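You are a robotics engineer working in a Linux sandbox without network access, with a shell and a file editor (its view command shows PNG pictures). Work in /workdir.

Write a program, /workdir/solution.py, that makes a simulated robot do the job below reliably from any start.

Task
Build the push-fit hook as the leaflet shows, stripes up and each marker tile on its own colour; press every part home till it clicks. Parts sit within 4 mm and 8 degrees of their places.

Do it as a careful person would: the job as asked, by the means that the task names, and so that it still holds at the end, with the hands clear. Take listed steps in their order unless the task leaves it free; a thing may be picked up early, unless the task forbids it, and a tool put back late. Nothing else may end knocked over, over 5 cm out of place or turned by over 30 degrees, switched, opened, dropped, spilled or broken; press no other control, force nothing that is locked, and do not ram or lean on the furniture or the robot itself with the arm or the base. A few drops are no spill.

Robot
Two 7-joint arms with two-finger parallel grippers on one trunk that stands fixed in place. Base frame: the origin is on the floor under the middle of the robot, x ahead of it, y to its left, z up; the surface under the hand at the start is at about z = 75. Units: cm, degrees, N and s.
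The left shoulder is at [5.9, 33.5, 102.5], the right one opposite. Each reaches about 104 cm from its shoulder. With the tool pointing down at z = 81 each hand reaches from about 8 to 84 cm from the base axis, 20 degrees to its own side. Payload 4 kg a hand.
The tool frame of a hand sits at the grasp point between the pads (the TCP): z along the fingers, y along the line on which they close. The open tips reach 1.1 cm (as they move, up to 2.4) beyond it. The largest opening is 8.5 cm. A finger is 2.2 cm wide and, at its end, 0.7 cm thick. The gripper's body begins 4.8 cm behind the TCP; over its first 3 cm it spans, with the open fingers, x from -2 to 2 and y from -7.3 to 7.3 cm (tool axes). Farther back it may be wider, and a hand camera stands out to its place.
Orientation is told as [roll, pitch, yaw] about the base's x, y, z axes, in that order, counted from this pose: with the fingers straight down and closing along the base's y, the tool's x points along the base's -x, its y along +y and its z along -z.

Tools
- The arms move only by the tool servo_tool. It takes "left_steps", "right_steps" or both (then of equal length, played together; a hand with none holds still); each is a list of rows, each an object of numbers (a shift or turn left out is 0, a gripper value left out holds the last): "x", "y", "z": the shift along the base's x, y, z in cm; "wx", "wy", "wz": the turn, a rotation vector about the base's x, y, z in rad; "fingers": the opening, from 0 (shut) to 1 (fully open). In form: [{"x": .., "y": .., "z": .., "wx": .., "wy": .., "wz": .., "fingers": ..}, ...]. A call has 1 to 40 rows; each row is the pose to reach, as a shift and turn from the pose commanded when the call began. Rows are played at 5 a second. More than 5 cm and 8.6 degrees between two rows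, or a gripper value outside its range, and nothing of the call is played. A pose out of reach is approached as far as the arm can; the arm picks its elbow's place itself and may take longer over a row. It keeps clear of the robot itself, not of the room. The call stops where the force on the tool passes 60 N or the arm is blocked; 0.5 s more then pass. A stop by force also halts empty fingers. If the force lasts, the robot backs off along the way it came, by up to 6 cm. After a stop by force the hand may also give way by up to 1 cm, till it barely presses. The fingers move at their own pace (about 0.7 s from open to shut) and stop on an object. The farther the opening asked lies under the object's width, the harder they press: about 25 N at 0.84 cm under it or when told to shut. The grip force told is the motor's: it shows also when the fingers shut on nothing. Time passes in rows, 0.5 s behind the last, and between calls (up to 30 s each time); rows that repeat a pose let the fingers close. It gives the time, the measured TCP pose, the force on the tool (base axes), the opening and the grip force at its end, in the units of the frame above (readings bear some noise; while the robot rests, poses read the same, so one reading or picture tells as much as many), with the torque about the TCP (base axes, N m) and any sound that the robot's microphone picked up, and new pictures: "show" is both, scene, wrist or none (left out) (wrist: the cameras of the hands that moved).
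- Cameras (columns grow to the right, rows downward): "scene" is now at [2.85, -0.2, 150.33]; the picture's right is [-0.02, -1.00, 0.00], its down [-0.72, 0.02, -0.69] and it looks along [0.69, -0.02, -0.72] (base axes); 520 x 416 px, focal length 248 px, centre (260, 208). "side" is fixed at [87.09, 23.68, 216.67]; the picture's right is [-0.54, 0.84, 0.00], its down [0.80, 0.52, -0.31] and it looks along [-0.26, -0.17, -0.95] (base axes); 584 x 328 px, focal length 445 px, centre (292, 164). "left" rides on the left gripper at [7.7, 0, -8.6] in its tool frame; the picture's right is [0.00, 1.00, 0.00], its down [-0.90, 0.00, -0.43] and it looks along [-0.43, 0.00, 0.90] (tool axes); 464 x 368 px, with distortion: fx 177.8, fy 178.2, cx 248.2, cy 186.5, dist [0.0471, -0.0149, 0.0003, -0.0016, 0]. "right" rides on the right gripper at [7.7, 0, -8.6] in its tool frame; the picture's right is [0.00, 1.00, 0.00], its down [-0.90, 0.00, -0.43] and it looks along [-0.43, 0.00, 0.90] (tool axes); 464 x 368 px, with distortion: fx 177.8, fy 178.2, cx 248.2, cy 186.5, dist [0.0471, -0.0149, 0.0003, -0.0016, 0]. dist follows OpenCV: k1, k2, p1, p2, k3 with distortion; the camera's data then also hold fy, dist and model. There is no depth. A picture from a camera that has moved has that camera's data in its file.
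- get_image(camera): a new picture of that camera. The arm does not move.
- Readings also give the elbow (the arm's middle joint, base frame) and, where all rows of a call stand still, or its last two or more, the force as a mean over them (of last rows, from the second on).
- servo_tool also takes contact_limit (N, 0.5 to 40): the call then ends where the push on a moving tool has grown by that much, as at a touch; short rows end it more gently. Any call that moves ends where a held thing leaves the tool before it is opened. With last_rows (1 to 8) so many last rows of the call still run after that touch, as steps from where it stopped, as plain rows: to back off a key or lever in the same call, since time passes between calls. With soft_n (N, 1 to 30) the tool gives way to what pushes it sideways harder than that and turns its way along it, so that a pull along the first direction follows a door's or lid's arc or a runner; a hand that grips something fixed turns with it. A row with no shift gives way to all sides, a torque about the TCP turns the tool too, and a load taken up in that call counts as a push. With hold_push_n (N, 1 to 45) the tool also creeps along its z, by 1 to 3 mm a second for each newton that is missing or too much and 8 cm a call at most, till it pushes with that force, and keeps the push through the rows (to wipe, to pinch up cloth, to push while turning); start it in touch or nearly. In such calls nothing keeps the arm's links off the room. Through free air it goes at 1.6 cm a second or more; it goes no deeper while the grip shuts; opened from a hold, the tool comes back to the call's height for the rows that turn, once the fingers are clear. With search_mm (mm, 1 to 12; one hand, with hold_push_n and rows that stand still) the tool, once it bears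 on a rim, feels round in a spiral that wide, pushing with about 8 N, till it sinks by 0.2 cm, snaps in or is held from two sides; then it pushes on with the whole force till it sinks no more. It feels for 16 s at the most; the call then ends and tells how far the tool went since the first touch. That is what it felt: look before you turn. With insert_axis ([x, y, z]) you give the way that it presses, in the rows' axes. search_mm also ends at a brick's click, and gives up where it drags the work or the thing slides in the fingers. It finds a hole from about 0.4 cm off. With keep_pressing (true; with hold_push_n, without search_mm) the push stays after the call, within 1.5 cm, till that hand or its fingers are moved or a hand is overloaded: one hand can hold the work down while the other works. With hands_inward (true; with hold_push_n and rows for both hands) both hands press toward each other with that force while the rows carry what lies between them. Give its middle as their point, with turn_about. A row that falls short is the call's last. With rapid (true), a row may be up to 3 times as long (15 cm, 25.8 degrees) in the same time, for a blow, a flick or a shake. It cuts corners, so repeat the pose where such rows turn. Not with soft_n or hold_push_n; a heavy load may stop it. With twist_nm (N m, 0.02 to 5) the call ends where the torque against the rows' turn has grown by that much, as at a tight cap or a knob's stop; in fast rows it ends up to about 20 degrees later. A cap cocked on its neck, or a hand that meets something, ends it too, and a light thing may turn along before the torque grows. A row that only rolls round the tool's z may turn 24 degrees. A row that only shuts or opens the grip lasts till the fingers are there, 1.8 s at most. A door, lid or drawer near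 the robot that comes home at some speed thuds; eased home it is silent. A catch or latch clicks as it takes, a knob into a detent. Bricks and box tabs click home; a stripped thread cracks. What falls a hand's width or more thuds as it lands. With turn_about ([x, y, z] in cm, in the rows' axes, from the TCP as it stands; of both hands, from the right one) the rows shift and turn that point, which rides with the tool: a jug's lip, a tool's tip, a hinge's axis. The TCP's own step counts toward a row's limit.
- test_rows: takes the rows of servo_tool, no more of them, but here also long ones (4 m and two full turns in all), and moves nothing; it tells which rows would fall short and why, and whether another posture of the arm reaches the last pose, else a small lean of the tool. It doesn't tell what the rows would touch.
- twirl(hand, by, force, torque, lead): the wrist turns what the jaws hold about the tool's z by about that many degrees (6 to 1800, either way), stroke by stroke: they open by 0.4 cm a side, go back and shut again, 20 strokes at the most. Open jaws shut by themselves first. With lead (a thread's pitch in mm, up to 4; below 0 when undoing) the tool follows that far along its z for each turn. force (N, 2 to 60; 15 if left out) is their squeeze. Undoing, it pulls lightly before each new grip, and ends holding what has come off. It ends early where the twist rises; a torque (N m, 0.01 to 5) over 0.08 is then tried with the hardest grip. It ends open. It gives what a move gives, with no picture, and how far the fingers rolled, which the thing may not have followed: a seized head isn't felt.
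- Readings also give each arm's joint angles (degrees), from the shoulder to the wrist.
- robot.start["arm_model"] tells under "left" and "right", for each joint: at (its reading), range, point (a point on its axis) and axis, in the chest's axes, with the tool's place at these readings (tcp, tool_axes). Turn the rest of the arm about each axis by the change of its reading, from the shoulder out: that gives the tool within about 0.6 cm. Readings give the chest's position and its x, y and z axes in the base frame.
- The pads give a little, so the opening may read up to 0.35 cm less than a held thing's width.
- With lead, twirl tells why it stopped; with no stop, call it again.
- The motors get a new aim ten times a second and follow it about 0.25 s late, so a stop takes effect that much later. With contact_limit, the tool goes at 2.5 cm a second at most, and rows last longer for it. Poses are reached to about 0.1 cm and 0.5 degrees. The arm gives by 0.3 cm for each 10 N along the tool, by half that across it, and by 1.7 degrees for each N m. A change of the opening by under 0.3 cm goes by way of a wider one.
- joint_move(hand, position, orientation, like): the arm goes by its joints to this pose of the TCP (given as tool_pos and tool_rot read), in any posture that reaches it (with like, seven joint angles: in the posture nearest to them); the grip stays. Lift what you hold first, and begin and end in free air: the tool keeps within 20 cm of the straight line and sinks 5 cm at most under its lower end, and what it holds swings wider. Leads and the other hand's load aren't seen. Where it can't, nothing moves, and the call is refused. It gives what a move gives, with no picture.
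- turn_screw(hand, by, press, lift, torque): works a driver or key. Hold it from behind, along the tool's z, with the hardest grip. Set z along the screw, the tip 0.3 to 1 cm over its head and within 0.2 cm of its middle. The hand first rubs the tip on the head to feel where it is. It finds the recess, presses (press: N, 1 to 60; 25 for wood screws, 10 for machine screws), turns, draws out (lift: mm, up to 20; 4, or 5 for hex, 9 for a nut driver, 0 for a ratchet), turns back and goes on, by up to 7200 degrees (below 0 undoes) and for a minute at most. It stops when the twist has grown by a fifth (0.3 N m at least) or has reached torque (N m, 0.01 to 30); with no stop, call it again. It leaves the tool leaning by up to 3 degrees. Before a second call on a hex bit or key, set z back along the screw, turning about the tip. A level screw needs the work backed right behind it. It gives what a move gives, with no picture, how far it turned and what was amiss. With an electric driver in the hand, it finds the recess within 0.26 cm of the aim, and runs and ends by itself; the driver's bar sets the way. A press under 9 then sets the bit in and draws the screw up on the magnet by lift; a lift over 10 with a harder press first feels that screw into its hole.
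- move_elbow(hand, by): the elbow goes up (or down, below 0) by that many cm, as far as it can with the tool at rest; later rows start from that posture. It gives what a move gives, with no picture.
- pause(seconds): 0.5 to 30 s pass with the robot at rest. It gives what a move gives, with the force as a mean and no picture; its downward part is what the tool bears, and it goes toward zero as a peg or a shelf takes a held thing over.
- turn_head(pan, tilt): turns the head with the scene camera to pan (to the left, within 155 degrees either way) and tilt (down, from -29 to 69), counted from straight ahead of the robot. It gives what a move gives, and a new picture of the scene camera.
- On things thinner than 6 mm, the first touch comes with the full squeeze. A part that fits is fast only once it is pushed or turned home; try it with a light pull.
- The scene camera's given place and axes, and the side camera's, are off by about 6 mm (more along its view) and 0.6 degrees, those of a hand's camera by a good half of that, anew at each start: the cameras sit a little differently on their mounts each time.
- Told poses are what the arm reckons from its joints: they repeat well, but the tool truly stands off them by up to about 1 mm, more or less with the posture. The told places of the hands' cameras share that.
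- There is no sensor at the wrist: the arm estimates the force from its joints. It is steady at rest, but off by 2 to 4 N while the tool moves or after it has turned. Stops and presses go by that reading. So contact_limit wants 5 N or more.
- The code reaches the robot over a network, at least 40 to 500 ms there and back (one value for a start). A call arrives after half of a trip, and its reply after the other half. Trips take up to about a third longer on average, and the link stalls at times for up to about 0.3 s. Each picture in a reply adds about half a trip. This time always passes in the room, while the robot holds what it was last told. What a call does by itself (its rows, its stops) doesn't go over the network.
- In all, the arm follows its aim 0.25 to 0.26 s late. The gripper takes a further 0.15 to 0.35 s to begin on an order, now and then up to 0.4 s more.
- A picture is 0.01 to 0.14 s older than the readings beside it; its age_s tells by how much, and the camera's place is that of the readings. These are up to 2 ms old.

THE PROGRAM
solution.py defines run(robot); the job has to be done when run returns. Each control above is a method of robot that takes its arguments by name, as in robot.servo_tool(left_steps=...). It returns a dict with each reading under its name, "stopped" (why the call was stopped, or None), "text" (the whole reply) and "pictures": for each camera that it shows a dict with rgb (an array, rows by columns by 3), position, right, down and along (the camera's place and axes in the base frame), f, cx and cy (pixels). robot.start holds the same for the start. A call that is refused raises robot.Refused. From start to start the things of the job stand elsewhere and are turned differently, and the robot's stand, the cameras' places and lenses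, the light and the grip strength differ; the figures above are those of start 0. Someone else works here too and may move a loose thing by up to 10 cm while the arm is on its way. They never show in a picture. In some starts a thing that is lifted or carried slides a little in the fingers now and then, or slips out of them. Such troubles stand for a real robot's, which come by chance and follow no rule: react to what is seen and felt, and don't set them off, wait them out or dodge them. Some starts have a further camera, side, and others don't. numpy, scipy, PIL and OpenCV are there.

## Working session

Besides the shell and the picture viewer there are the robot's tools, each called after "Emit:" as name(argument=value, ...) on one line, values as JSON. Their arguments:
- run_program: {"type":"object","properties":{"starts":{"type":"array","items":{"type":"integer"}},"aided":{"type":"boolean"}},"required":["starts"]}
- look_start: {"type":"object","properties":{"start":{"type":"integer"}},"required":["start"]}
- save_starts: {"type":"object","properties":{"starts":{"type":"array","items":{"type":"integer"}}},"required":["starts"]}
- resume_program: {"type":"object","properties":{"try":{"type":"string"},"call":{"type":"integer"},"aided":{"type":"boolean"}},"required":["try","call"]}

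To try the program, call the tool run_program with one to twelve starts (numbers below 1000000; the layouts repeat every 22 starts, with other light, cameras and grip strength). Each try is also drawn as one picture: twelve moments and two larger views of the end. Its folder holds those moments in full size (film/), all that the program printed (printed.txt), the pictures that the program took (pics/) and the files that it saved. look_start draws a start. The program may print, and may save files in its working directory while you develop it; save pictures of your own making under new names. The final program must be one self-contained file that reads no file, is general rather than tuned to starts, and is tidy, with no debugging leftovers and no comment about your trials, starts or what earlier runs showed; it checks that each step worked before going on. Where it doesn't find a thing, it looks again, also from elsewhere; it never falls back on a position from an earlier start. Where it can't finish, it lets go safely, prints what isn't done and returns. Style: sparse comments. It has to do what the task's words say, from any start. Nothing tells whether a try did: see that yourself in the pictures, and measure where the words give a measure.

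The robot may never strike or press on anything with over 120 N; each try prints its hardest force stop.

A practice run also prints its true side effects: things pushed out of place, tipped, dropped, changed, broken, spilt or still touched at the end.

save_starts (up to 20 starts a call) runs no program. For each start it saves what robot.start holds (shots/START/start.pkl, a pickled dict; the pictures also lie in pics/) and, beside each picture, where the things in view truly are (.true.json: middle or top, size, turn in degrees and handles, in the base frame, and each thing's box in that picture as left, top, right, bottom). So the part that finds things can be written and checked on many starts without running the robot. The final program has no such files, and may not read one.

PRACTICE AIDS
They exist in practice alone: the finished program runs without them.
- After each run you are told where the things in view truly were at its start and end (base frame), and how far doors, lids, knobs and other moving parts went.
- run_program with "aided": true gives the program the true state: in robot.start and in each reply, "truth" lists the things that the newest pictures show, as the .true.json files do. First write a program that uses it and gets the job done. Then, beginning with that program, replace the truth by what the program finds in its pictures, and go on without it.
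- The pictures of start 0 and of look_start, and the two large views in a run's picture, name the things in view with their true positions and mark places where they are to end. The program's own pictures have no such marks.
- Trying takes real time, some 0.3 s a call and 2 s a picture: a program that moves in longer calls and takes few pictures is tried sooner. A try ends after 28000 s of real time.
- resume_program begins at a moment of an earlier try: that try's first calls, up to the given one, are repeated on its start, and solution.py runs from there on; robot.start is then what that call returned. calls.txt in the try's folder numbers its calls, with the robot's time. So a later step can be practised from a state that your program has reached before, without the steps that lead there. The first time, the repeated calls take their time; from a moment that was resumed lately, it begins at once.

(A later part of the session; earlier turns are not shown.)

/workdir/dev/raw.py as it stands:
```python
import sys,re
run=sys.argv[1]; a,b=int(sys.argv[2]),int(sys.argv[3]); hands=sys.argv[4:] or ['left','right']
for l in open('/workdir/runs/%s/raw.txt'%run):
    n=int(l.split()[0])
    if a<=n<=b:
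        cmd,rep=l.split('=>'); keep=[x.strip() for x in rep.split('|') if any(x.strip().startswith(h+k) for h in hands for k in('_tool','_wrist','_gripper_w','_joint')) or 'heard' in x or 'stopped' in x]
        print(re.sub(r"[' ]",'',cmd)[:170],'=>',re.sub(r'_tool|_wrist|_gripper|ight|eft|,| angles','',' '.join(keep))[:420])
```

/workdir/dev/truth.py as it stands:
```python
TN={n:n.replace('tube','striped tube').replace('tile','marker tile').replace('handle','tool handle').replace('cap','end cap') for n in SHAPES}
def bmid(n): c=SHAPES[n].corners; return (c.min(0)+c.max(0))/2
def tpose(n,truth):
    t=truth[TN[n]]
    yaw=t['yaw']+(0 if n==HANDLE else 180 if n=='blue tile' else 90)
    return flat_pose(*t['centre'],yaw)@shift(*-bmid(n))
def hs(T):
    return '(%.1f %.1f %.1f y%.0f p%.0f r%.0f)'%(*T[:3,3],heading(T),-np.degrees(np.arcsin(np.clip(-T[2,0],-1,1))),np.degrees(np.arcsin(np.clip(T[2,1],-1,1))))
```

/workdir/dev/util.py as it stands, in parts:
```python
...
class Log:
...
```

```bash
cd /workdir && wc -l src/*.py && cat src/i_job.py
```

```text
   91 src/a_geom.py
  228 src/b_kit.py
  244 src/c_view.py
  264 src/d_find.py
  201 src/e_arms.py
   83 src/f_plan.py
  223 src/g_scene.py
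  173 src/h_look.py
  361 src/i_job.py
 1868 total

# ---------------------------------------------------------------- the job

ATTEMPTS = 8
HAND_GAP = 1.7


class Job:
    def __init__(self, robot):
        self.arms, self.scene = Arms(robot), Scene()
        self.eyes = Eyes(self.arms, self.scene)
        self.site = None
        self.held = {}  # for a gripping hand, the part and its pose in the hand's frame

    def build(self):
        arms, scene = self.arms, self.scene
        tries, surveyed = dict.fromkeys(SHAPES, 0), False
        while scene.to_come and tries[scene.to_come[0]] < ATTEMPTS:
            name = scene.to_come[0]
            try:
                if not surveyed:
                    self.eyes.survey(name, wide=tries[name] > 1)
                    surveyed = True
                self.add(name, tries[name])
            except Setback as setback:
                print(f"{name}: {setback}")
                note("SETBACK", name, str(setback))  # dev
                surveyed = False
                self.let_go()
            tries[name] += 1
            if arms.clicked:
                scene.merge(name)
            if arms.popped or not scene.to_come:
                with contextlib.suppress(Setback):
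                    self.review()
            arms.clicked = False

    def review(self):
        """Finds an open joint. One that has popped need not gape, so each is pressed again until one clicks."""
        arms, scene = self.arms, self.scene
        hands, arms.popped, arms.clicked = arms.popped, [], False
        gaping = self.eyes.gaping_joint()
        if gaping:
            scene.split(*gaping)
        elif hands:
            joints = {name: min(apart(T, scene.poses[HANDLE] @ PLACES[name])[0] for T in hands)
                      for name in scene.built[1:] if name not in TILES}
            for name in sorted(joints, key=joints.get):
                note("===== again", name)  # dev
                scene.split(name, scene.poses[HANDLE] @ PLACES[name])
                try:
                    self.join(name, HAND_GAP)
                except Setback as setback:
                    note("in vain", str(setback))  # dev
                    self.let_go()
                scene.merge(name)
                if arms.clicked or arms.popped:
                    return
            print("A joint may be loose: it was heard to pop, and none clicked again.")

    def add(self, name, setbacks):
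        scene = self.scene
        note("=====", name)  # dev
        for needed in (HANDLE, name):
            if needed not in scene.poses:
                raise Setback(f"the {needed} was not found")
        if not self.is_entered(name):
            self.lay_out_work(name)
            if name in TILES:
                self.read_tile(name)
                self.bring(name, [scene.poses[HANDLE] @ PLACES[name]], self.insert_tile)
            else:
                self.bring(name, [scene.poses[HANDLE] @ staged(name)], self.set_down)
        if name not in TILES:
            self.join(name, HAND_GAP + 0.2 * min(setbacks, 4))
        elif not self.arms.clicked:
            self.press_tile(name)

    def is_entered(self, name):
        """Whether a part lies on the way into its place."""
        offset = inv(self.scene.poses[HANDLE] @ PLACES[name]) @ self.scene.poses[name]
        x, y, z = offset[:3, 3]
        if name in TILES:
            return np.hypot(x, y) < 0.5 and z < PEG - 0.4 and abs(heading(offset)) < 6 and tilt_of(offset) < 15
        return -RUN_UP - 0.8 < x < 0.4 and np.hypot(y, z) < 0.8 and apart(offset, np.eye(4))[1] < 10

    def lay_out_work(self, name):
        """Sees that the work lies where the part can be joined, with no loose part in the way."""
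        scene, work = self.scene, self.scene.poses[HANDLE]
        in_place = self.site is not None and apart(work, self.site)[0] < 3 and apart(work, self.site)[1] < 8
        if in_place and scene.has_room(work, [name]):
            self.clear(apply(work, working_zone(scene.built + [name])), name)
            return
        self.site = scene.plan_site()
        note("site", self.site)  # dev
        self.clear(self.zone, None)
        self.bring(HANDLE, [self.site], self.set_down)

    @property
    def zone(self):
        return apply(self.site, working_zone(SHAPES))

    def clear(self, zone, spared):
        scene = self.scene
        for name in [name for name in scene.poses if name not in (HANDLE, spared)]:
            corners = apply(scene.poses[name], scene.shapes[name].corners)
            if floor_at(scene.middle(name), scene.trays) == TABLE and cKDTree(zone[:, :2]).query(corners[:, :2])[0].min() < 1.5:
                self.examine(name)
                self.stand_aside(name)

    def stand_aside(self, name):
        spot = self.scene.spare_spot(name, self.zone, self.scene.middle(name))
        self.bring(name, [resting_pose(SHAPES[name], turn(Z, yaw), spot) for yaw in range(0, 360, 30)], self.set_down)

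    def examine(self, name):
        if not self.eyes.inspect(name, self.scene.middle(name)):
            raise Setback(f"the {name} is not where it was")

    def read_tile(self, name):
        for _ in range(3):
            self.examine(name)
            if self.scene.marker_read[name]:
                return
            self.stand_aside(name)
        raise Setback(f"the marker of the {name} cannot be read")

    def bring(self, name, goals, finish):
        """Takes a part to one of the goals, if need be by way of the table to turn it or change hands."""
        scene = self.scene
        for _ in range(8):
            plan = scene.plan_carry(name, goals, self.zone, self.arms.detour)
            if plan is None:
                self.drag_clear(name)
                continue
            hand, grasp, target = plan
            note("carry", name, hand, scene.poses[name] @ scene.grasps(name).poses[grasp], target @ scene.grasps(name).poses[grasp])  # dev
            self.arms.make_way(hand, *(T @ scene.grasps(name).poses[grasp] for T in (scene.poses[name], target)))
            if self.eyes.track(name, [self.hover(hand, name, grasp)]):
                self.take(hand, name, grasp)
                self.carry(hand, target)
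                if not any(target is goal for goal in goals):
                    self.set_down(hand, target)
                elif finish(hand, target):
                    return
        raise Setback(f"the {name} does not get to its place")

    def drag_clear(self, name):
        """Slides a part that cannot be gripped toward free room, with the fingertips on its top."""
        arms, (top, way) = self.arms, self.scene.plan_drag(name)
        hand, T = self.scene.plan_touch(top, arms.detour)
        note("drag", name, hand, T, way)  # dev
        arms.travel(hand, shift(z=HOVER) @ T, 0.3)
        if arms.feel(hand, shift(z=-0.7) @ T, 6) > 0.2:
            arms.follow({hand: [shift(*way) @ arms.pose(hand)]}, 2.5)
        arms.follow({hand: [shift(z=HOVER) @ arms.pose(hand)]}, 10)
        self.examine(name)

    def hover(self, hand, name, grasp):
        """Brings the opened hand over a grasp and takes a picture."""
        grasps = self.scene.grasps(name)
        above = shift(z=HOVER) @ self.scene.poses[name] @ grasps.poses[grasp]
        self.arms.travel(hand, above, grasps.widths[grasp] + 2 * grasps.plays[grasp])
        return self.arms.look(hand)

    def take(self, hand, name, grasp):
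        arms, grasps = self.arms, self.scene.grasps(name)
        goal = self.scene.poses[name] @ grasps.poses[grasp]
        arms.follow({hand: [shift(z=HOVER - 1.5) @ goal, goal]}, contact_limit=8)
        if apart(arms.pose(hand), goal)[0] > 0.3:
            raise Setback(f"the {hand} hand met something on its way down to the {name}")
        arms.grip(hand, grasps.widths[grasp])
        self.held[hand] = name, inv(grasps.poses[grasp])

    def carry(self, hand, target):
        """Lifts the held part clear of what lies on its way and stops over the target."""
        arms, scene, (name, held) = self.arms, self.scene, self.held[hand]
        path = sweep_by_vertical(hand, arms.pose(hand), target @ inv(held))
        body = np.vstack([apply(held, scene.shapes[name].corners), hand_points(arms.width(hand))[::3]])
        swept, obstacles = np.vstack([apply(T, body)[:, :2] for T in path]), scene.obstacles(name)
        level = obstacles[cKDTree(swept).query(obstacles[:, :2])[0] < 3, 2].max(initial=TABLE + 1) + 2.4
        if abs(apply(held, scene.shapes[name].balance_point)[0]) > 1.2:  # held off its middle, it could swing down
            level += min(np.ptp(scene.shapes[name].corners[:, 0]) - 2.5, 6)
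        path = [shift(z=max(level - apply(T, body)[:, 2].min(), 2.0)) @ T for T in path]
        arms.move(hand, path[0], speed=8)
        arms.move(hand, *path[1:])

    def look_in_hand(self, hand):
        view = self.arms.look(hand)
        self.held[hand] = self.held[hand][0], self.eyes.in_hand(hand, *self.held[hand], view)
        return view

    def set_down(self, hand, target):
        """Lowers the held part to the table and lets go; True if it then lies at the target."""
        self.look_in_hand(hand)
        arms, scene, (name, held) = self.arms, self.scene, self.held[hand]
        goal, tipped = target @ inv(held), max(tilt_of(scene.poses[name]), tilt_of(target)) > 10
        arms.move(hand, at_height(goal, max(arms.pose(hand)[2, 3], goal[2, 3] + 1)))
        left = arms.feel(hand, shift(z=-0.15) @ goal, 7)
        note("set down", left)  # dev
        arms.check_grips()
        self.release(hand)
        scene.poses[name] = target
        if left > 0.7 or tipped:
            self.examine(name)
        distance, angle = apart(scene.poses[name], target)
        return distance < 0.7 and angle < 8

    def release(self, *hands):
        arms = self.arms
        for hand in hands:
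            if hand in self.held:
                name, held = self.held.pop(hand)
                self.scene.poses[name] = arms.pose(hand) @ held
            arms.open(hand, arms.width(hand) + 2 * PLAY)
        if HANDLE in self.scene.poses and tilt_of(self.scene.poses[HANDLE]) < 10:
            self.scene.poses[HANDLE] = lying(self.scene.poses[HANDLE])
        arms.follow({hand: [shift(z=HOVER) @ arms.pose(hand)] for hand in hands}, speed=10)

    def let_go(self):
        """Puts what is carried down at a spare spot, opens the hands and raises them."""
        arms, scene = self.arms, self.scene
        for hand, (name, held) in self.held.items():
            corners = apply(arms.pose(hand) @ held, scene.shapes[name].corners)
            if arms.width(hand) > 0.5 and corners[:, 2].min() > TABLE + 0.9:
                spot = scene.spare_spot(name, self.zone, corners.mean(0))
                down = shift(*spot[:2] - corners.mean(0)[:2], TABLE - corners[:, 2].min()) @ arms.pose(hand)
                with contextlib.suppress(Setback):
                    arms.make_way(hand, down)
                    arms.move(hand, at_height(arms.pose(hand), TABLE + 13), at_height(down, TABLE + 13))
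                arms.feel(hand, at_height(arms.pose(hand), down[2, 3]), 7)
        if arms.gripping:
            self.release(*arms.gripping)
        for hand in sorted(HANDS, key=lambda hand: -arms.pose(hand)[2, 3]):
            arms.rise(hand)

    def join(self, name, margin):
        """One hand holds the work while the other slides the part's plug in."""
        arms, scene, eyes = self.arms, self.scene, self.eyes
        holder, hold, pusher, push = scene.plan_join(name, margin, arms.detour)
        note("join", holder, scene.poses[HANDLE] @ scene.grasps(HANDLE).poses[hold], scene.poses[name] @ scene.grasps(name).poses[push])  # dev
        views = [self.hover(holder, HANDLE, hold)]
        if not eyes.track(HANDLE, views):
            views = [self.hover(holder, HANDLE, hold)]
            eyes.track(HANDLE, views)
        self.take(holder, HANDLE, hold)
        views.append(self.hover(pusher, name, push))
        eyes.track(name, views[1:])
        eyes.track(HANDLE, views)
        if not self.is_entered(name):
            raise Setback(f"the {name} has moved")
        self.take(pusher, name, push)
        views.append(arms.look(pusher))
        T = lying(arms.pose(pusher) @ self.held[pusher][1])
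        quality, seen = refine(scene.shapes[name], T, views[2:], scene.solids(name), GRIPPED, SPANS[3:])
        note("gripped", quality, (inv(T) @ seen)[:3, 3], check=(name, seen))  # dev
        scene.poses[name] = seen if quality > GOOD_FIT else T
        eyes.track_host(name, views[1:])
        for hand, body in ((holder, HANDLE), (pusher, name)):
            self.held[hand] = body, inv(arms.pose(hand)) @ scene.poses[body]
        self.push_home(holder, pusher)
        self.release(pusher, holder)
        eyes.track(HANDLE, [arms.look(holder)])

    def push_home(self, holder, pusher):
        arms, (name, held) = self.arms, self.held[pusher]

        def seat():
            return lying(arms.pose(holder) @ self.held[holder][1] @ PLACES[name])

        def gap():
            return -(inv(seat()) @ arms.pose(pusher) @ held)[0, 3]

        def advance(distance, **options):
            arms.follow({pusher: [shift(*distance * along) @ arms.pose(pusher)]}, 2.5, **options)
            note("advance", distance, (inv(seat()) @ arms.pose(pusher) @ held)[:3, 3], arms.clicked, *(np.dot(arms.state[h + "_wrist_force"], along) for h in (pusher, holder)))  # dev
            arms.check_grips()

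        along, was_home = seat()[:3, 0], gap() < 0.4
        for sideways, up in ((0, 0), (0.15, 0), (-0.15, 0), (0, 0.12), (0.3, 0), (-0.3, 0)):
            if gap() > PLUG - 0.5:
                arms.move(pusher, seat() @ shift(-PLUG - 0.4, sideways, up) @ inv(held), speed=3)
                advance(PLUG - 0.2, contact_limit=9)
        if gap() > PLUG - 0.5:
            raise Setback("the plug does not enter the socket")
        overshoot = -gap()  # the arms give, so the force grows with it
        for stroke in (gap() + 1.0, 0.7, 0.7, 0.7, 0.7):
            if not arms.clicked:
                advance(stroke)
                overshoot += stroke
        advance(-max(overshoot - 0.3, 0))
        if not arms.clicked:
            if not was_home:
                advance(gap() - RUN_UP, contact_limit=5)
            raise Setback("the joint did not click home")

    def aim_tile(self, hand, target):
        """The hand's pose with the held tile seated, from one picture of the tile and its boss."""
        arms, scene, (name, held) = self.arms, self.scene, self.held[hand]
        if not scene.marker_read[name]:
            raise Setback("it is not known which way the marker is turned")
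        goal = target @ inv(held)
        arms.move(hand, shift(*-1.2 * goal[:2, 0], PEG + 2.0) @ goal)
        view = self.look_in_hand(hand)
        scene.poses[name] = arms.pose(hand) @ self.held[hand][1]
        self.eyes.track(HANDLE, [view])
        self.eyes.track_host(name, [view])
        return scene.poses[HANDLE] @ PLACES[name] @ inv(self.held[hand][1])

    def insert_tile(self, hand, target):
        arms = self.arms

        def height():
            note("peg", (arms.pose(hand) - goal)[:3, 3] @ goal[:3, :3], arms.clicked, np.array(arms.state[hand + "_wrist_force"]))  # dev
            return arms.pose(hand)[2, 3] - goal[2, 3]

        for _ in range(3):
            goal = self.aim_tile(hand, target)
            arms.settle(hand, shift(z=PEG + 0.4) @ goal)
            arms.feel(hand, shift(z=PEG - 0.8) @ goal, 6, 1.0)
            if height() > PEG - 0.5:
                arms.call("servo_tool", **{hand + "_steps": [{}] * 5}, hold_push_n=10, search_mm=4, insert_axis=[0, 0, -1])
                note("search", arms.state["text"].split("\n")[-2:])  # dev
            arms.check_grips()
            if arms.clicked or height() < PEG - 0.5:
                break
            arms.move(hand, shift(z=1.0) @ arms.pose(hand), speed=5)
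        else:
            raise Setback("the peg does not enter its hole")
        for stroke in (height() + 0.3, 0.3):
            if not arms.clicked:
                arms.feel(hand, shift(z=-stroke) @ arms.pose(hand), 15, 1.5)
        height()  # dev
        self.release(hand)
        return True

    def press_tile(self, name):
        """Presses a tile that stands in its hole with the closed fingertips."""
        arms, scene = self.arms, self.scene
        hand, T = scene.plan_touch(apply(scene.poses[HANDLE] @ PLACES[name], 0.6 * Z), arms.detour)
        arms.travel(hand, shift(z=3) @ T, 0.3)
        for force in (12, 25):
            if not arms.clicked:
                arms.feel(hand, shift(z=-1.0) @ T, force, 1.5)
        arms.follow({hand: [shift(z=HOVER) @ T]}, 10)
        arms.open(hand, 5.0)
        if not arms.clicked:
            raise Setback("the tile did not click home")


def run(robot):
    robot = Spy(robot)  # dev
    job = Job(robot)
    robot.prepare(job)  # dev
    with contextlib.suppress(Setback):
        job.build()
        job.let_go()
        for hand in HANDS:
            job.arms.rest(hand)
    if job.scene.to_come:
        print("Not fitted:", ", ".join(job.scene.to_come))
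    robot.finish()  # dev
```

```bash
cd /workdir && sed -n 150,400p runs/015_start40/out.txt | grep -v "tracked\|advance\|gripped\|host " | cut -c1-200; cat dev/moved.py
```

```text
[489 1067s]   * servo_tool None snap
[494 1074s] ===== black elbow
[494 1074s] carry black elbow right (54.6 -53.7 78.1 y180 p-0 r-0) (42.3 -26.2 77.7 y175 p0 r0)
[505 1098s] in hand black elbow [0.63 0.66] [ 0.12 -0.02 -0.08] 1.12 ERR [0.13 0.01 0.06] y-0.4 t1/90
[507 1106s]   * servo_tool stopped in row 23 (right hand): the force on the tool changed by as much as was asked; the commanded pose now lies on the row's line, as far along as the tool got None
[507 1106s] set down 0.24
[509 1109s] join right (53.9 -27.2 77.7 y175 p0 r0) (38.9 -24.8 77.7 y-5 p-15 r-0)
[522 1135s]   * servo_tool None snap
[527 1141s] ===== yellow tube
[527 1141s] carry yellow tube left (50.2 20.2 78.1 y172 p-0 r0) (43.1 -18.2 77.7 y85 p0 r0)
[539 1166s] TEST DROP yellow tube 8 14
[539 1171s]   * servo_tool None thud, thud
[539 1171s] SETBACK yellow tube the left fingers are 0.0 cm apart instead of 2.8
[566 1221s] inspected yellow tube 0.69 (42.8 -9.7 76.4 y177 p0 r-0) ERR [ 0.13  0.1  -0.  ] y-0.6 t0/90
[572 1228s] inspected green tile 0.72 (49.3 -9.5 76.4 y12 p0 r90) ERR [0.06 0.04 0.  ] y-59.7 t90/90
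[580 1239s] inspected red tile -0.02 (43.7 -9.1 76.4 y-142 p-0 r90) ERR [27.99 -3.93 70.9 ] y7.2 t90/55
[580 1239s] sighting red tile red 0.00 (62.0 -15.5 76.8 y-0 p0 r0) ERR [45.9 -9.9 70.7] y149.0 t0/55
[588 1257s] inspected red tile 0.23 (59.2 -14.2 79.3 y-113 p7 r71) ERR [43.14 -8.23 73.85] y34.9 t107/55
[588 1257s] sighting red tile grey 0.12 (85.0 20.5 76.8 y-0 p0 r0) ERR [69.5 26.5 70.6] y148.0 t0/55
[588 1257s] sighting red tile grey 0.04 (29.0 -23.5 76.8 y-0 p0 r0) ERR [ 13.5 -17.5  70.6] y148.0 t0/55
[597 1284s] inspected red tile 0.02 (26.8 -21.6 76.5 y-89 p-0 r48) ERR [ 12.21 -14.61  70.5 ] y57.5 t48/54
[597 1284s] sighting red tile grey 0.03 (29.0 24.0 76.8 y-0 p0 r0) ERR [14.  31.  70.6] y146.0 t0/54
[606 1312s] inspected red tile 0.02 (31.2 26.6 76.8 y41 p-0 r0) ERR [16.75 34.57 70.7 ] y-174.5 t0/55
[606 1312s] ===== yellow tube
[606 1312s] carry yellow tube left (44.3 -9.7 77.7 y-3 p0 r0) (42.9 -18.2 77.7 y85 p0 r0)
[616 1346s] in hand yellow tube [0.57 0.6 ] [-0.13  0.07  0.32] -0.67 ERR [-0.09  0.11 -0.07] y0.3 t1/89
[618 1352s] set down 0.09
[620 1355s] join right (52.9 -26.9 78.0 y175 p-15 r-0) (43.0 -16.7 78.0 y85 p15 r0)
[636 1392s]   * servo_tool None snap
[641 1398s] ===== orange tip
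[641 1398s] carry orange tip left (50.0 26.7 78.1 y173 p0 r-0) (43.4 -14.2 77.7 y85 p0 r0)
[652 1421s] in hand orange tip [0.6  0.63] [-0.12  0.05  0.05] 0.71 ERR [-0.08  0.1   0.03] y0.0 t0/89
[654 1426s]   * servo_tool stopped in row 13 (left hand): the force on the tool changed by as much as was asked; the commanded pose now lies on the row's line, as far along as the tool got None
[654 1426s] set down 0.16
[656 1430s] join right (51.8 -26.9 78.0 y175 p-15 r-0) (43.4 -14.2 77.7 y85 p0 r0)
[672 1465s]   * servo_tool None snap
[677 1471s] ===== grey cap
[677 1471s] carry grey cap left (49.4 33.2 78.1 y173 p-0 r0) (62.3 11.1 77.7 y85 p0 r0)
[688 1491s] TEST DROP grey cap 4 14
[688 1495s] SETBACK grey cap the left fingers are 0.0 cm apart instead of 2.8
[714 1543s] inspected grey cap 0.66 (55.5 23.7 76.8 y-41 p-0 r-0) ERR [-0.14  0.04 -0.  ] y0.9 t0/90
[714 1543s] sighting red tile red 0.00 (61.5 -16.0 76.8 y-0 p0 r0) ERR [54.1 -0.6 70.7] y138.0 t0/56
[721 1554s] inspected red tile 0.21 (59.2 -15.5 79.0 y-101 p2 r80) ERR [51.66  0.33 73.64] y36.8 t100/56
[721 1554s] sighting red tile grey 0.12 (84.5 20.5 76.8 y-0 p0 r0) ERR [77.6 36.3 70.7] y138.0 t0/56
[721 1554s] sighting red tile grey 0.06 (29.5 -85.0 76.8 y-0 p0 r0) ERR [ 22.6 -69.2  70.7] y138.0 t0/56
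[729 1578s] inspected red tile 0.02 (29.5 -86.4 76.4 y-106 p0 r90) ERR [ 23.02 -69.72  70.9 ] y32.0 t90/56
[729 1578s] sighting red tile grey 0.04 (29.5 -23.5 76.8 y-0 p0 r0) ERR [23.6 -6.8 70.7] y138.0 t0/56
[738 1602s] inspected red tile 0.03 (27.4 -21.8 76.5 y83 p-0 r48) ERR [21.91 -4.14 70.6 ] y-139.4 t48/56
[738 1602s] ===== grey cap
[738 1602s] carry grey cap left (54.5 24.6 78.1 y139 p-0 r0) (62.0 11.3 77.7 y85 p-0 r-0)
[749 1632s] in hand grey cap [0.49 0.52] [0.01 0.07 0.05] 2.14 ERR [-0.08  0.14 -0.1 ] y0.3 t2/90
[751 1638s] set down 0.09
[753 1641s] join right (59.8 -15.4 77.7 y-95 p0 r0) (62.0 11.3 77.7 y85 p-0 r-0)
[765 1664s]   * servo_tool stopped in row 5 (left hand): the force on the tool changed by as much as was asked; the commanded pose now lies on the row's line, as far along as the tool got None
[767 1666s]   * servo_tool stopped in row 5 (left hand): the force on the tool changed by as much as was asked; the commanded pose now lies on the row's line, as far along as the tool got None
[771 1673s]   * servo_tool None snap
[776 1680s] ===== blue tile
[784 1693s] inspected blue tile 0.87 (67.1 -29.0 76.8 y30 p-0 r-0) ERR [ 0.11 -0.04  0.  ] y179.8 t0/0
[784 1693s] carry blue tile right (66.9 -28.7 78.1 y-60 p-15 r-0) (48.9 -27.1 81.1 y175 p-15 r0)
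[792 1711s] in hand blue tile [0.7  0.73] [-0.11 -0.03 -0.03] -0.29 ERR [0.16 0.03 0.04] y0.2 t0/1
[796 1718s] peg [-0.11 -0.02 -0.36] False [-0.1 -2.5  1.6]
[796 1718s] peg [-0.11 -0.02 -0.36] False [-0.1 -2.5  1.6]
[796 1718s] peg [-0.11 -0.02 -0.36] False [-0.1 -2.5  1.6]
[797 1720s]   * servo_tool None snap
[797 1720s] peg [0.01 0.04 0.03] True [-0.7  0.7  4.8]
[799 1723s] ===== green tile
[807 1734s] inspected green tile 0.74 (49.3 -9.5 76.4 y76 p0 r90) ERR [ 0.11  0.05 -0.  ] y4.1 t90/90
[807 1734s] carry green tile left (49.0 -10.4 78.1 y72 p-30 r-0) (50.8 -5.6 77.8 y60 p60 r0)
[818 1760s] in hand green tile [0.79 0.82] [-0.18  0.1   0.07] -0.19 ERR [-0.12  0.15 -0.12] y-89.9 t0/0
[820 1766s] set down 0.06
[830 1781s] inspected green tile 0.86 (50.0 -7.0 76.8 y60 p-0 r-0) ERR [-0.06  0.08 -0.  ] y0.2 t0/0
[830 1781s] carry green tile left (50.0 -7.0 78.1 y60 p0 r-0) (50.0 -7.0 78.1 y60 p-0 r0)
[837 1794s] in hand green tile [0.69 0.72] [-0.04  0.05  0.07] -0.02 ERR [-0.01  0.15 -0.04] y0.0 t0/1
[839 1799s] set down 0.14
[847 1809s] inspected green tile 0.85 (50.0 -7.1 76.8 y60 p-0 r0) ERR [-0.06  0.11 -0.  ] y0.0 t0/0
[847 1809s] carry green tile right (50.0 -7.1 78.1 y-120 p-0 r-0) (58.8 -28.1 81.1 y-95 p0 r0)
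[858 1834s] in hand green tile [0.74 0.77] [ 0.01 -0.02  0.  ] 0.07 ERR [ 0.06 -0.02 -0.01] y-0.4 t0/1
[861 1839s] peg [ 0.   -0.01 -0.45] False [ 0.3 -0.9  0.1]
[861 1839s] peg [ 0.   -0.01 -0.45] False [ 0.3 -0.9  0.1]
[861 1839s] peg [ 0.   -0.01 -0.45] False [ 0.3 -0.9  0.1]
[862 1841s]   * servo_tool None snap
[862 1841s] peg [-0.03  0.03  0.01] True [-0.4 -0.3  5.7]
[864 1844s] ===== red tile
[864 1844s] SETBACK red tile the red tile was not found
[881 1871s] sighting red tile grey 0.15 (85.0 20.5 76.8 y-0 p0 r0) ERR [86.5 48.  74.8] y-179.0 t0/90
[881 1871s] sighting red tile grey 0.06 (27.0 -72.0 76.8 y-0 p0 r0) ERR [ 28.5 -44.5  74.8] y-179.0 t0/90
[888 1895s] inspected red tile 0.03 (29.6 -75.6 76.8 y-88 p0 r24) ERR [ 31.38 -48.13  74.86] y92.8 t24/90
[888 1895s] sighting red tile grey 0.03 (29.0 24.0 76.8 y-0 p0 r0) ERR [30.5 51.5 74.8] y-179.0 t0/90
[896 1924s] inspected red tile 0.01 (31.9 27.0 76.8 y41 p-0 r0) ERR [33.4  54.51 74.8 ] y-137.8 t0/90
[896 1924s] ===== red tile
[896 1924s] SETBACK red tile the red tile was not found
[926 1977s] sighting red tile red 0.05 (27.5 26.0 76.8 y-0 p0 r0) ERR [29.  53.5 74.8] y-179.0 t0/90
[934 2000s] inspected red tile 0.02 (30.1 28.9 76.8 y28 p-0 r-0) ERR [31.63 56.42 74.8 ] y-150.7 t0/90
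[934 2000s] sighting red tile red 0.05 (28.0 -43.5 76.8 y-0 p0 r0) ERR [ 29.5 -16.   74.8] y-179.0 t0/90
[943 2024s] inspected red tile 0.04 (29.9 -46.3 76.8 y2 p-0 r0) ERR [ 31.44 -18.8   74.8 ] y-176.5 t0/90
[943 2024s] sighting red tile red 0.00 (61.5 -17.5 76.8 y-0 p0 r0) ERR [63.  10.  74.8] y-179.0 t0/90
[951 2043s] inspected red tile 0.17 (59.9 -16.2 78.7 y86 p-4 r45) ERR [60.95 11.31 76.91] y-93.1 t45/90
[951 2043s] sighting red tile grey 0.12 (84.5 20.5 76.8 y-0 p0 r0) ERR [86.  48.  74.8] y-179.0 t0/90
[951 2043s] sighting red tile grey 0.06 (46.5 -41.0 76.8 y-0 p0 r0) ERR [ 48.  -13.5  74.8] y-179.0 t0/90
[959 2066s] inspected red tile 0.07 (44.2 -38.2 76.8 y1 p0 r-0) ERR [ 45.7  -10.65  74.8 ] y-177.8 t0/90
[959 2066s] sighting red tile grey 0.00 (62.0 -18.5 76.8 y-0 p0 r0) ERR [63.5  9.  74.8] y-179.0 t0/90
[967 2084s] inspected red tile 0.17 (60.0 -15.5 79.1 y59 p-26 r42) ERR [61.02 11.88 77.29] y-120.0 t53/90
[967 2084s] ===== red tile
[967 2084s] SETBACK red tile the red tile was not found
[996 2134s] sighting red tile red 0.06 (27.5 26.0 76.8 y-0 p0 r0) ERR [29.  53.5 74.8] y-179.0 t0/90
[1004 2156s] inspected red tile 0.02 (30.3 29.0 76.8 y36 p-0 r-0) ERR [31.77 56.49 74.8 ] y-143.2 t0/90
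[1004 2156s] sighting red tile red 0.05 (28.0 -43.5 76.8 y-0 p0 r0) ERR [ 29.5 -16.   74.8] y-179.0 t0/90
[1013 2180s] inspected red tile 0.03 (29.9 -47.8 76.8 y-89 p-0 r24) ERR [ 31.6  -20.25  74.86] y91.9 t24/90
[1013 2180s] sighting red tile red 0.00 (61.5 -16.5 76.8 y-0 p0 r0) ERR [63.  11.  74.8] y-179.0 t0/90
[1021 2199s] inspected red tile 0.18 (59.4 -16.1 79.0 y-36 p-2 r88) ERR [60.29 11.43 77.63] y144.8 t91/90
[1021 2199s] sighting red tile grey 0.13 (84.5 20.5 76.8 y-0 p0 r0) ERR [86.  48.  74.8] y-179.0 t0/90
[1021 2199s] sighting red tile grey 0.08 (46.5 -41.0 76.8 y-0 p0 r0) ERR [ 48.  -13.5  74.8] y-179.0 t0/90
[1029 2222s] inspected red tile 0.06 (43.4 -38.1 76.8 y5 p-0 r-0) ERR [ 44.86 -10.59  74.8 ] y-174.2 t0/90
[1029 2222s] sighting red tile grey 0.00 (48.5 -25.5 76.8 y-0 p0 r0) ERR [50.   2.  74.8] y-179.0 t0/90
[1037 2239s] inspected red tile -0.02 (51.6 -27.6 76.4 y112 p-0 r90) ERR [53.16 -0.69 75.  ] y-67.4 t90/90
[1037 2239s] ===== red tile
[1037 2239s] SETBACK red tile the red tile was not found
[1066 2287s] sighting red tile red 0.07 (27.5 26.0 76.8 y-0 p0 r0) ERR [29.  53.5 74.8] y-179.0 t0/90
[1074 2309s] inspected red tile 0.02 (30.2 28.9 76.8 y26 p-0 r-0) ERR [31.65 56.4  74.8 ] y-153.0 t0/90
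[1074 2309s] sighting red tile red 0.05 (28.0 -43.5 76.8 y-0 p0 r0) ERR [ 29.5 -16.   74.8] y-179.0 t0/90
[1083 2333s] inspected red tile 0.04 (30.0 -46.6 76.8 y3 p0 r0) ERR [ 31.46 -19.08  74.8 ] y-175.8 t0/90
[1083 2333s] sighting red tile red 0.00 (61.5 -17.0 76.8 y-0 p0 r0) ERR [63.  10.5 74.8] y-179.0 t0/90
[1091 2352s] inspected red tile 0.17 (59.2 -15.2 79.1 y-11 p27 r63) ERR [61.25 12.19 77.72] y169.7 t88/90
[1091 2352s] sighting red tile grey 0.13 (84.5 20.5 76.8 y-0 p0 r0) ERR [86.  48.  74.8] y-179.0 t0/90
[1098 2374s] inspected red tile 0.06 (85.9 22.7 80.0 y103 p-4 r13) ERR [87.24 50.1  77.98] y-75.6 t14/90
[1098 2374s] sighting red tile grey 0.06 (46.5 -41.0 76.8 y-0 p0 r0) ERR [ 48.  -13.5  74.8] y-179.0 t0/90
[1106 2394s] inspected red tile 0.08 (44.3 -38.2 76.8 y-1 p0 r0) ERR [ 45.76 -10.72  74.8 ] y179.9 t0/90
[1106 2394s] sighting red tile grey 0.00 (49.0 -29.0 76.8 y-0 p0 r0) ERR [50.5 -1.5 74.8] y-179.0 t0/90
[1114 2412s] inspected red tile 0.00 (45.9 -27.0 76.8 y83 p-0 r-0) ERR [47.42  0.54 74.8 ] y-96.1 t0/90
[1114 2412s] ===== red tile
[1114 2412s] SETBACK red tile the red tile was not found
[1144 2463s] sighting red tile red 0.05 (27.5 26.0 76.8 y-0 p0 r0) ERR [29.  53.5 74.8] y-179.0 t0/90
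[1152 2486s] inspected red tile 0.02 (30.1 28.9 76.8 y26 p-0 r-0) ERR [31.63 56.36 74.8 ] y-153.0 t0/90
[1152 2486s] sighting red tile red 0.05 (28.0 -43.5 76.8 y-0 p0 r0) ERR [ 29.5 -16.   74.8] y-179.0 t0/90
[1161 2511s] inspected red tile 0.03 (29.9 -45.6 76.8 y-91 p0 r24) ERR [ 31.62 -18.14  74.86] y90.2 t24/90
[1161 2511s] sighting red tile red 0.00 (61.5 -17.0 76.8 y-0 p0 r0) ERR [63.  10.5 74.8] y-179.0 t0/90
[1169 2531s] inspected red tile 0.22 (59.2 -16.1 79.0 y-90 p-1 r82) ERR [60.12 11.53 77.64] y91.0 t98/90
[1169 2531s] sighting red tile grey 0.13 (84.5 20.5 76.8 y-0 p0 r0) ERR [86.  48.  74.8] y-179.0 t0/90
[1169 2531s] sighting red tile grey 0.08 (46.5 -41.0 76.8 y-0 p0 r0) ERR [ 48.  -13.5  74.8] y-179.0 t0/90
[1177 2554s] inspected red tile 0.06 (43.3 -38.2 76.8 y4 p0 r-0) ERR [ 44.81 -10.68  74.8 ] y-175.5 t0/90
[1177 2554s] sighting red tile grey 0.04 (46.5 -47.0 76.8 y-0 p0 r0) ERR [ 48.  -19.5  74.8] y-179.0 t0/90
[1185 2572s] inspected red tile 0.06 (43.3 -43.8 76.8 y97 p-0 r0) ERR [ 44.79 -16.34  74.8 ] y-82.3 t0/90
[1185 2572s] ===== red tile
[1185 2572s] SETBACK red tile the red tile was not found
from util import *
for r in sys.argv[1:]:
    l=Log(r); last={}; print('--',r)
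    for n,p in l.pics.items():
        o=[]
        for k,t in p['truth'].items():
            c=np.array(t.get('centre',t.get('top',[0,0,0])))
            if k in last and np.linalg.norm(c-last[k][1])>0.15 and (k not in TN.values() or min(np.linalg.norm(np.array(p['read'][h+'_tool_pos'])-c) for h in HANDS)>13 ): o.append('%s(%d) %s'%(k[:14],last[k][0],np.round(c-last[k][1],1)))
            last[k]=(n,c)
        if o: print(n,'; '.join(o[:4]))
    print(sorted(set(last)-set(TN.values())))
```

```bash
cd /workdir && cat dev/util.py && cat > /tmp/t.py <<'E'
import sys; sys.path.insert(0,'dev')
from util import *
l=Log('015_start40'); last=None
for n,p in l.pics.items():
    for k,t in p['truth'].items():
        if 'tile red' in k:
            c=np.array(t.get('centre',t.get('top',[0,0,0])))
            if last is None or np.linalg.norm(c-last)>0.1: print(n,c)
            last=c
E
OMP_NUM_THREADS=1 python /tmp/t.py | head -20; python dev/raw.py 015_start40 530 545 left
```

```text
import sys,glob,pickle,time
sys.path.insert(0,'/workdir/dev')
from mont import mont
for f in sorted(glob.glob('/workdir/src/*.py')): exec(compile(open(f).read(),f,'exec'))
np.set_printoptions(suppress=True,precision=2,linewidth=200)
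exec(open('/workdir/dev/truth.py').read())
def hpose(r,h):
    T=shift(*r[h+'_tool_pos']); T[:3,:3]=Rotation.from_euler('xyz',r[h+'_tool_rot'],degrees=True).as_matrix(); return T@TOOL_DOWN
def mkviews(log,mounts=None):
    mounts=mounts or {h:np.eye(4) for h in HANDS}; V=[]
    for l in log:
        r=l['read']
        v=View(l['pic'],mounts[l['cam']],[s for h in HANDS for s in hand_solids(hpose(r,h),r[h+'_gripper_width'])]); v.cam=l['cam']; v.tag=l['tag']; V.append(v)
    return V,mounts
def others(P,n): return [s for m in P if m!=n for s in SHAPES[m].solids_at(P[m])]
def draw(v,items,s=3,crop=None):
    I=cv2.resize(np.clip(v.rgb*200,0,255).astype(np.uint8),None,fx=s,fy=s,interpolation=cv2.INTER_CUBIC)
    for shape,T,o in items:
        p,t,w=visible_edges(v,shape,T,o)
        for (x,y),ww in zip((v.project(apply(T,p))+.5)*s-.5,w): cv2.circle(I,(int(round(x)),int(round(y))),1 if s>2 else 0,(0,255,0) if ww>.5 else (255,0,255),-1)
    if crop is not None:
        c=((v.project(crop[0])+.5)*s).astype(int); r=crop[1]
        I=cv2.getRectSubPix(I,(2*r,2*r),(float(c[0]),float(c[1])))
    return I
def note(*a,**k): pass
class Log:
    def __init__(s,run):
        s.__dict__.update(pickle.load(open('/workdir/runs/%s/log.pkl'%run,'rb')))
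    def view(s,n):
        p=s.pics[n]; r=p['read']
        v=View(dict(p['pic'],rgb=cv2.imdecode(p['png'],1)),s.mounts[p['cam']],[x for h in HANDS for x in hand_solids(hpose(r,h),min(8.5,max(0,r[h+'_gripper_width'])))])
        v.cam=p['cam']; v.hand=hpose(r,p['cam']); v.truth=p['truth']; v.poses=p['poses']; v.built=p['built']; return v
    def scene(s,n):
        S=Scene(); p=s.pics[n]
        for b in p['built'][1:]: S.merge(b)
        S.poses=dict(p['poses']); S.trays=s.trays; S.leaflet=s.leaflet; S.room=s.room; return S
530joint_move{hand:right,position:[44.0,-46.0,92.0],orientation:[0.0,-0.0,160.0],like:[-55.0,28.5,-52.0,106.0,26.2,58.3,-27.9]} => l_pos: [41.78 -25.03 82.74] l_rot: [0.1 -15.3 -4.8] l_force: [0.2 1.0 0.8] l_torque: [-0.13 0.14 -0.07] l_width: 6.61 l_joint: [52.7 59.9 -28.9 57.3 43.0 65.2 99.7]
531servo_tool{left_steps:(4,{x:0.0,y:0.0,z:9.26,wx:0.0,wy:0.0,wz:0.0})} => l_pos: [41.72 -24.98 92.07] l_rot: [0.1 -15.3 -4.8] l_force: [0.9 -1.0 -0.4] l_torque: [0.19 0.15 0.1] l_width: 6.61 l_joint: [53.2 54.8 -30.7 50.1 40.0 75.9 105.1]
532joint_move{hand:left,position:[50.2,20.2,92.0],orientation:[0.0,-0.0,172.2],like:[-12.0,33.6,-44.2,94.7,25.8,62.4,-32.0]} => l_pos: [50.17 20.24 92.01] l_rot: [0.0 0.2 172.0] l_force: [2.6 7.1 -0.9] l_torque: [-1.06 0.29 -0.16] l_width: 6.61 l_joint: [-12.8 35.2 -45.7 94.0 27.8 62.5 -32.8]
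533servo_tool{left_steps:(4,{x:0.01,y:-0.0,z:-8.89,wx:0.0,wy:0.0,wz:0.0,fingers:np.float64(0.52)})} => l_pos: [50.18 20.24 83.08] l_rot: [0.0 -0.2 172.5] l_force: [3.1 8.1 -1.7] l_torque: [-1.38 0.4 -0.04] l_width: 4.4 l_joint: [-9.5 42.7 -40.4 99.8 34.4 50.8 -38.6]
534get_image{camera:left} => 
535servo_tool{left_steps:(3,{x:-0.15,y:0.06,z:-4.96,wx:-0.0,wy:-0.0,wz:-0.0}),contact_limit:8} => l_pos: [49.97 20.29 78.11] l_rot: [0.0 -0.3 172.5] l_force: [0.1 0.1 0.8] l_torque: [0.04 0.04 0.03] l_width: 4.4 l_joint: [-6.9 46.9 -36.0 102.3 38.1 43.9 -41.6]
536servo_tool{left_steps:(2,{fingers:0.0})} => l_pos: [50.0 20.29 78.17] l_rot: [0.0 -0.2 172.5] l_force: [-0.1 0.8 0.7] l_torque: [-0.09 0.0 0.01] l_width: 2.8 l_joint: [-6.9 46.8 -36.0 102.3 38.1 43.9 -41.6]
537servo_tool{left_steps:(5,{x:0.0,y:0.0,z:6.16,wx:0.0,wy:0.0,wz:0.0})} => l_pos: [50.02 20.29 84.34] l_rot: [0.0 0.1 172.4] l_force: [0.0 1.2 0.2] l_torque: [-0.03 -0.1 -0.12] l_width: 2.8 l_joint: [-10.1 41.2 -41.2 99.8 33.5 51.9 -37.9]
539servo_tool{left_steps:(2,{fingers:0.0})} => l_pos: [44.15 -12.29 84.3] l_rot: [-0.1 -0.3 98.4] l_force: [0.1 -1.7 0.0] l_torque: [0.37 0.05 -0.05] l_width: 0.0 l_joint: [27.2 59.9 -53.4 68.3 46.7 73.2 3.1] heard: thud thud
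540servo_tool{left_steps:(2,{fingers:0.19})} => l_pos: [44.15 -12.29 84.3] l_rot: [-0.1 -0.3 98.4] l_force: [0.0 -1.5 -0.2] l_torque: [0.34 0.06 -0.04] l_width: 1.6 l_joint: [27.2 59.9 -53.4 68.3 46.7 73.2 3.1]
541servo_tool{left_steps:(4,{x:0.0,y:0.0,z:5.0,wx:0.0,wy:0.0,wz:0.0})} => l_pos: [44.18 -12.25 89.34] l_rot: [-0.1 -0.3 98.4] l_force: [-0.5 -2.1 -0.5] l_torque: [0.47 -0.11 -0.09] l_width: 1.6 l_joint: [27.5 56.4 -54.3 64.7 43.8 78.6 5.5]
542servo_tool{left_steps:(2,{x:0.0,y:0.0,z:2.66,wx:0.0,wy:0.0,wz:0.0})} => l_pos: [44.18 -12.28 91.99] l_rot: [-0.1 -0.3 98.4] l_force: [-0.4 -2.8 0.0] l_torque: [0.45 -0.07 -0.13] l_width: 1.6 l_joint: [27.9 54.8 -54.7 62.2 42.5 81.7 6.7]
543joint_move{hand:left,position:[44.0,46.0,92.0],orientation:[0.0,-0.0,100.0],like:[-55.0,28.5,-52.0,106.0,26.2,58.3,72.1]} => l_pos: [43.95 46.07 92.01] l_rot: [0.0 0.1 100.0] l_force: [-1.2 -1.7 0.3] l_torque: [0.42 -0.3 0.03] l_width: 1.6 l_joint: [-54.4 29.9 -50.8 104.7 26.9 58.3 72.7]
544joint_move{hand:right,position:[48.0,-24.0,102.0],orientation:[0.0,-12.0,0.0],like:[-37.1,20.5,-69.3,101.3,28.3,62.8,139.6]} => l_pos: [43.98 46.03 92.0] l_rot: [0.0 0.1 100.0] l_force: [-0.5 -3.0 1.7] l_torque: [0.49 -0.08 -0.04] l_width: 1.6 l_joint: [-54.3 29.9 -50.8 104.7 26.9 58.3 72.6]
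545servo_tool{right_steps:(2,{x:0.01,y:-0.03,z:-0.02,wx:0.0,wy:-0.0,wz:0.01})} => l_pos: [43.98 46.03 92.0] l_rot: [0.0 0.1 100.0] l_force: [-0.6 -3.2 2.2] l_torque: [0.53 -0.09 -0.07] l_width: 1.6 l_joint: [-54.3 29.9 -50.8 104.7 26.9 58.3 72.6]
```

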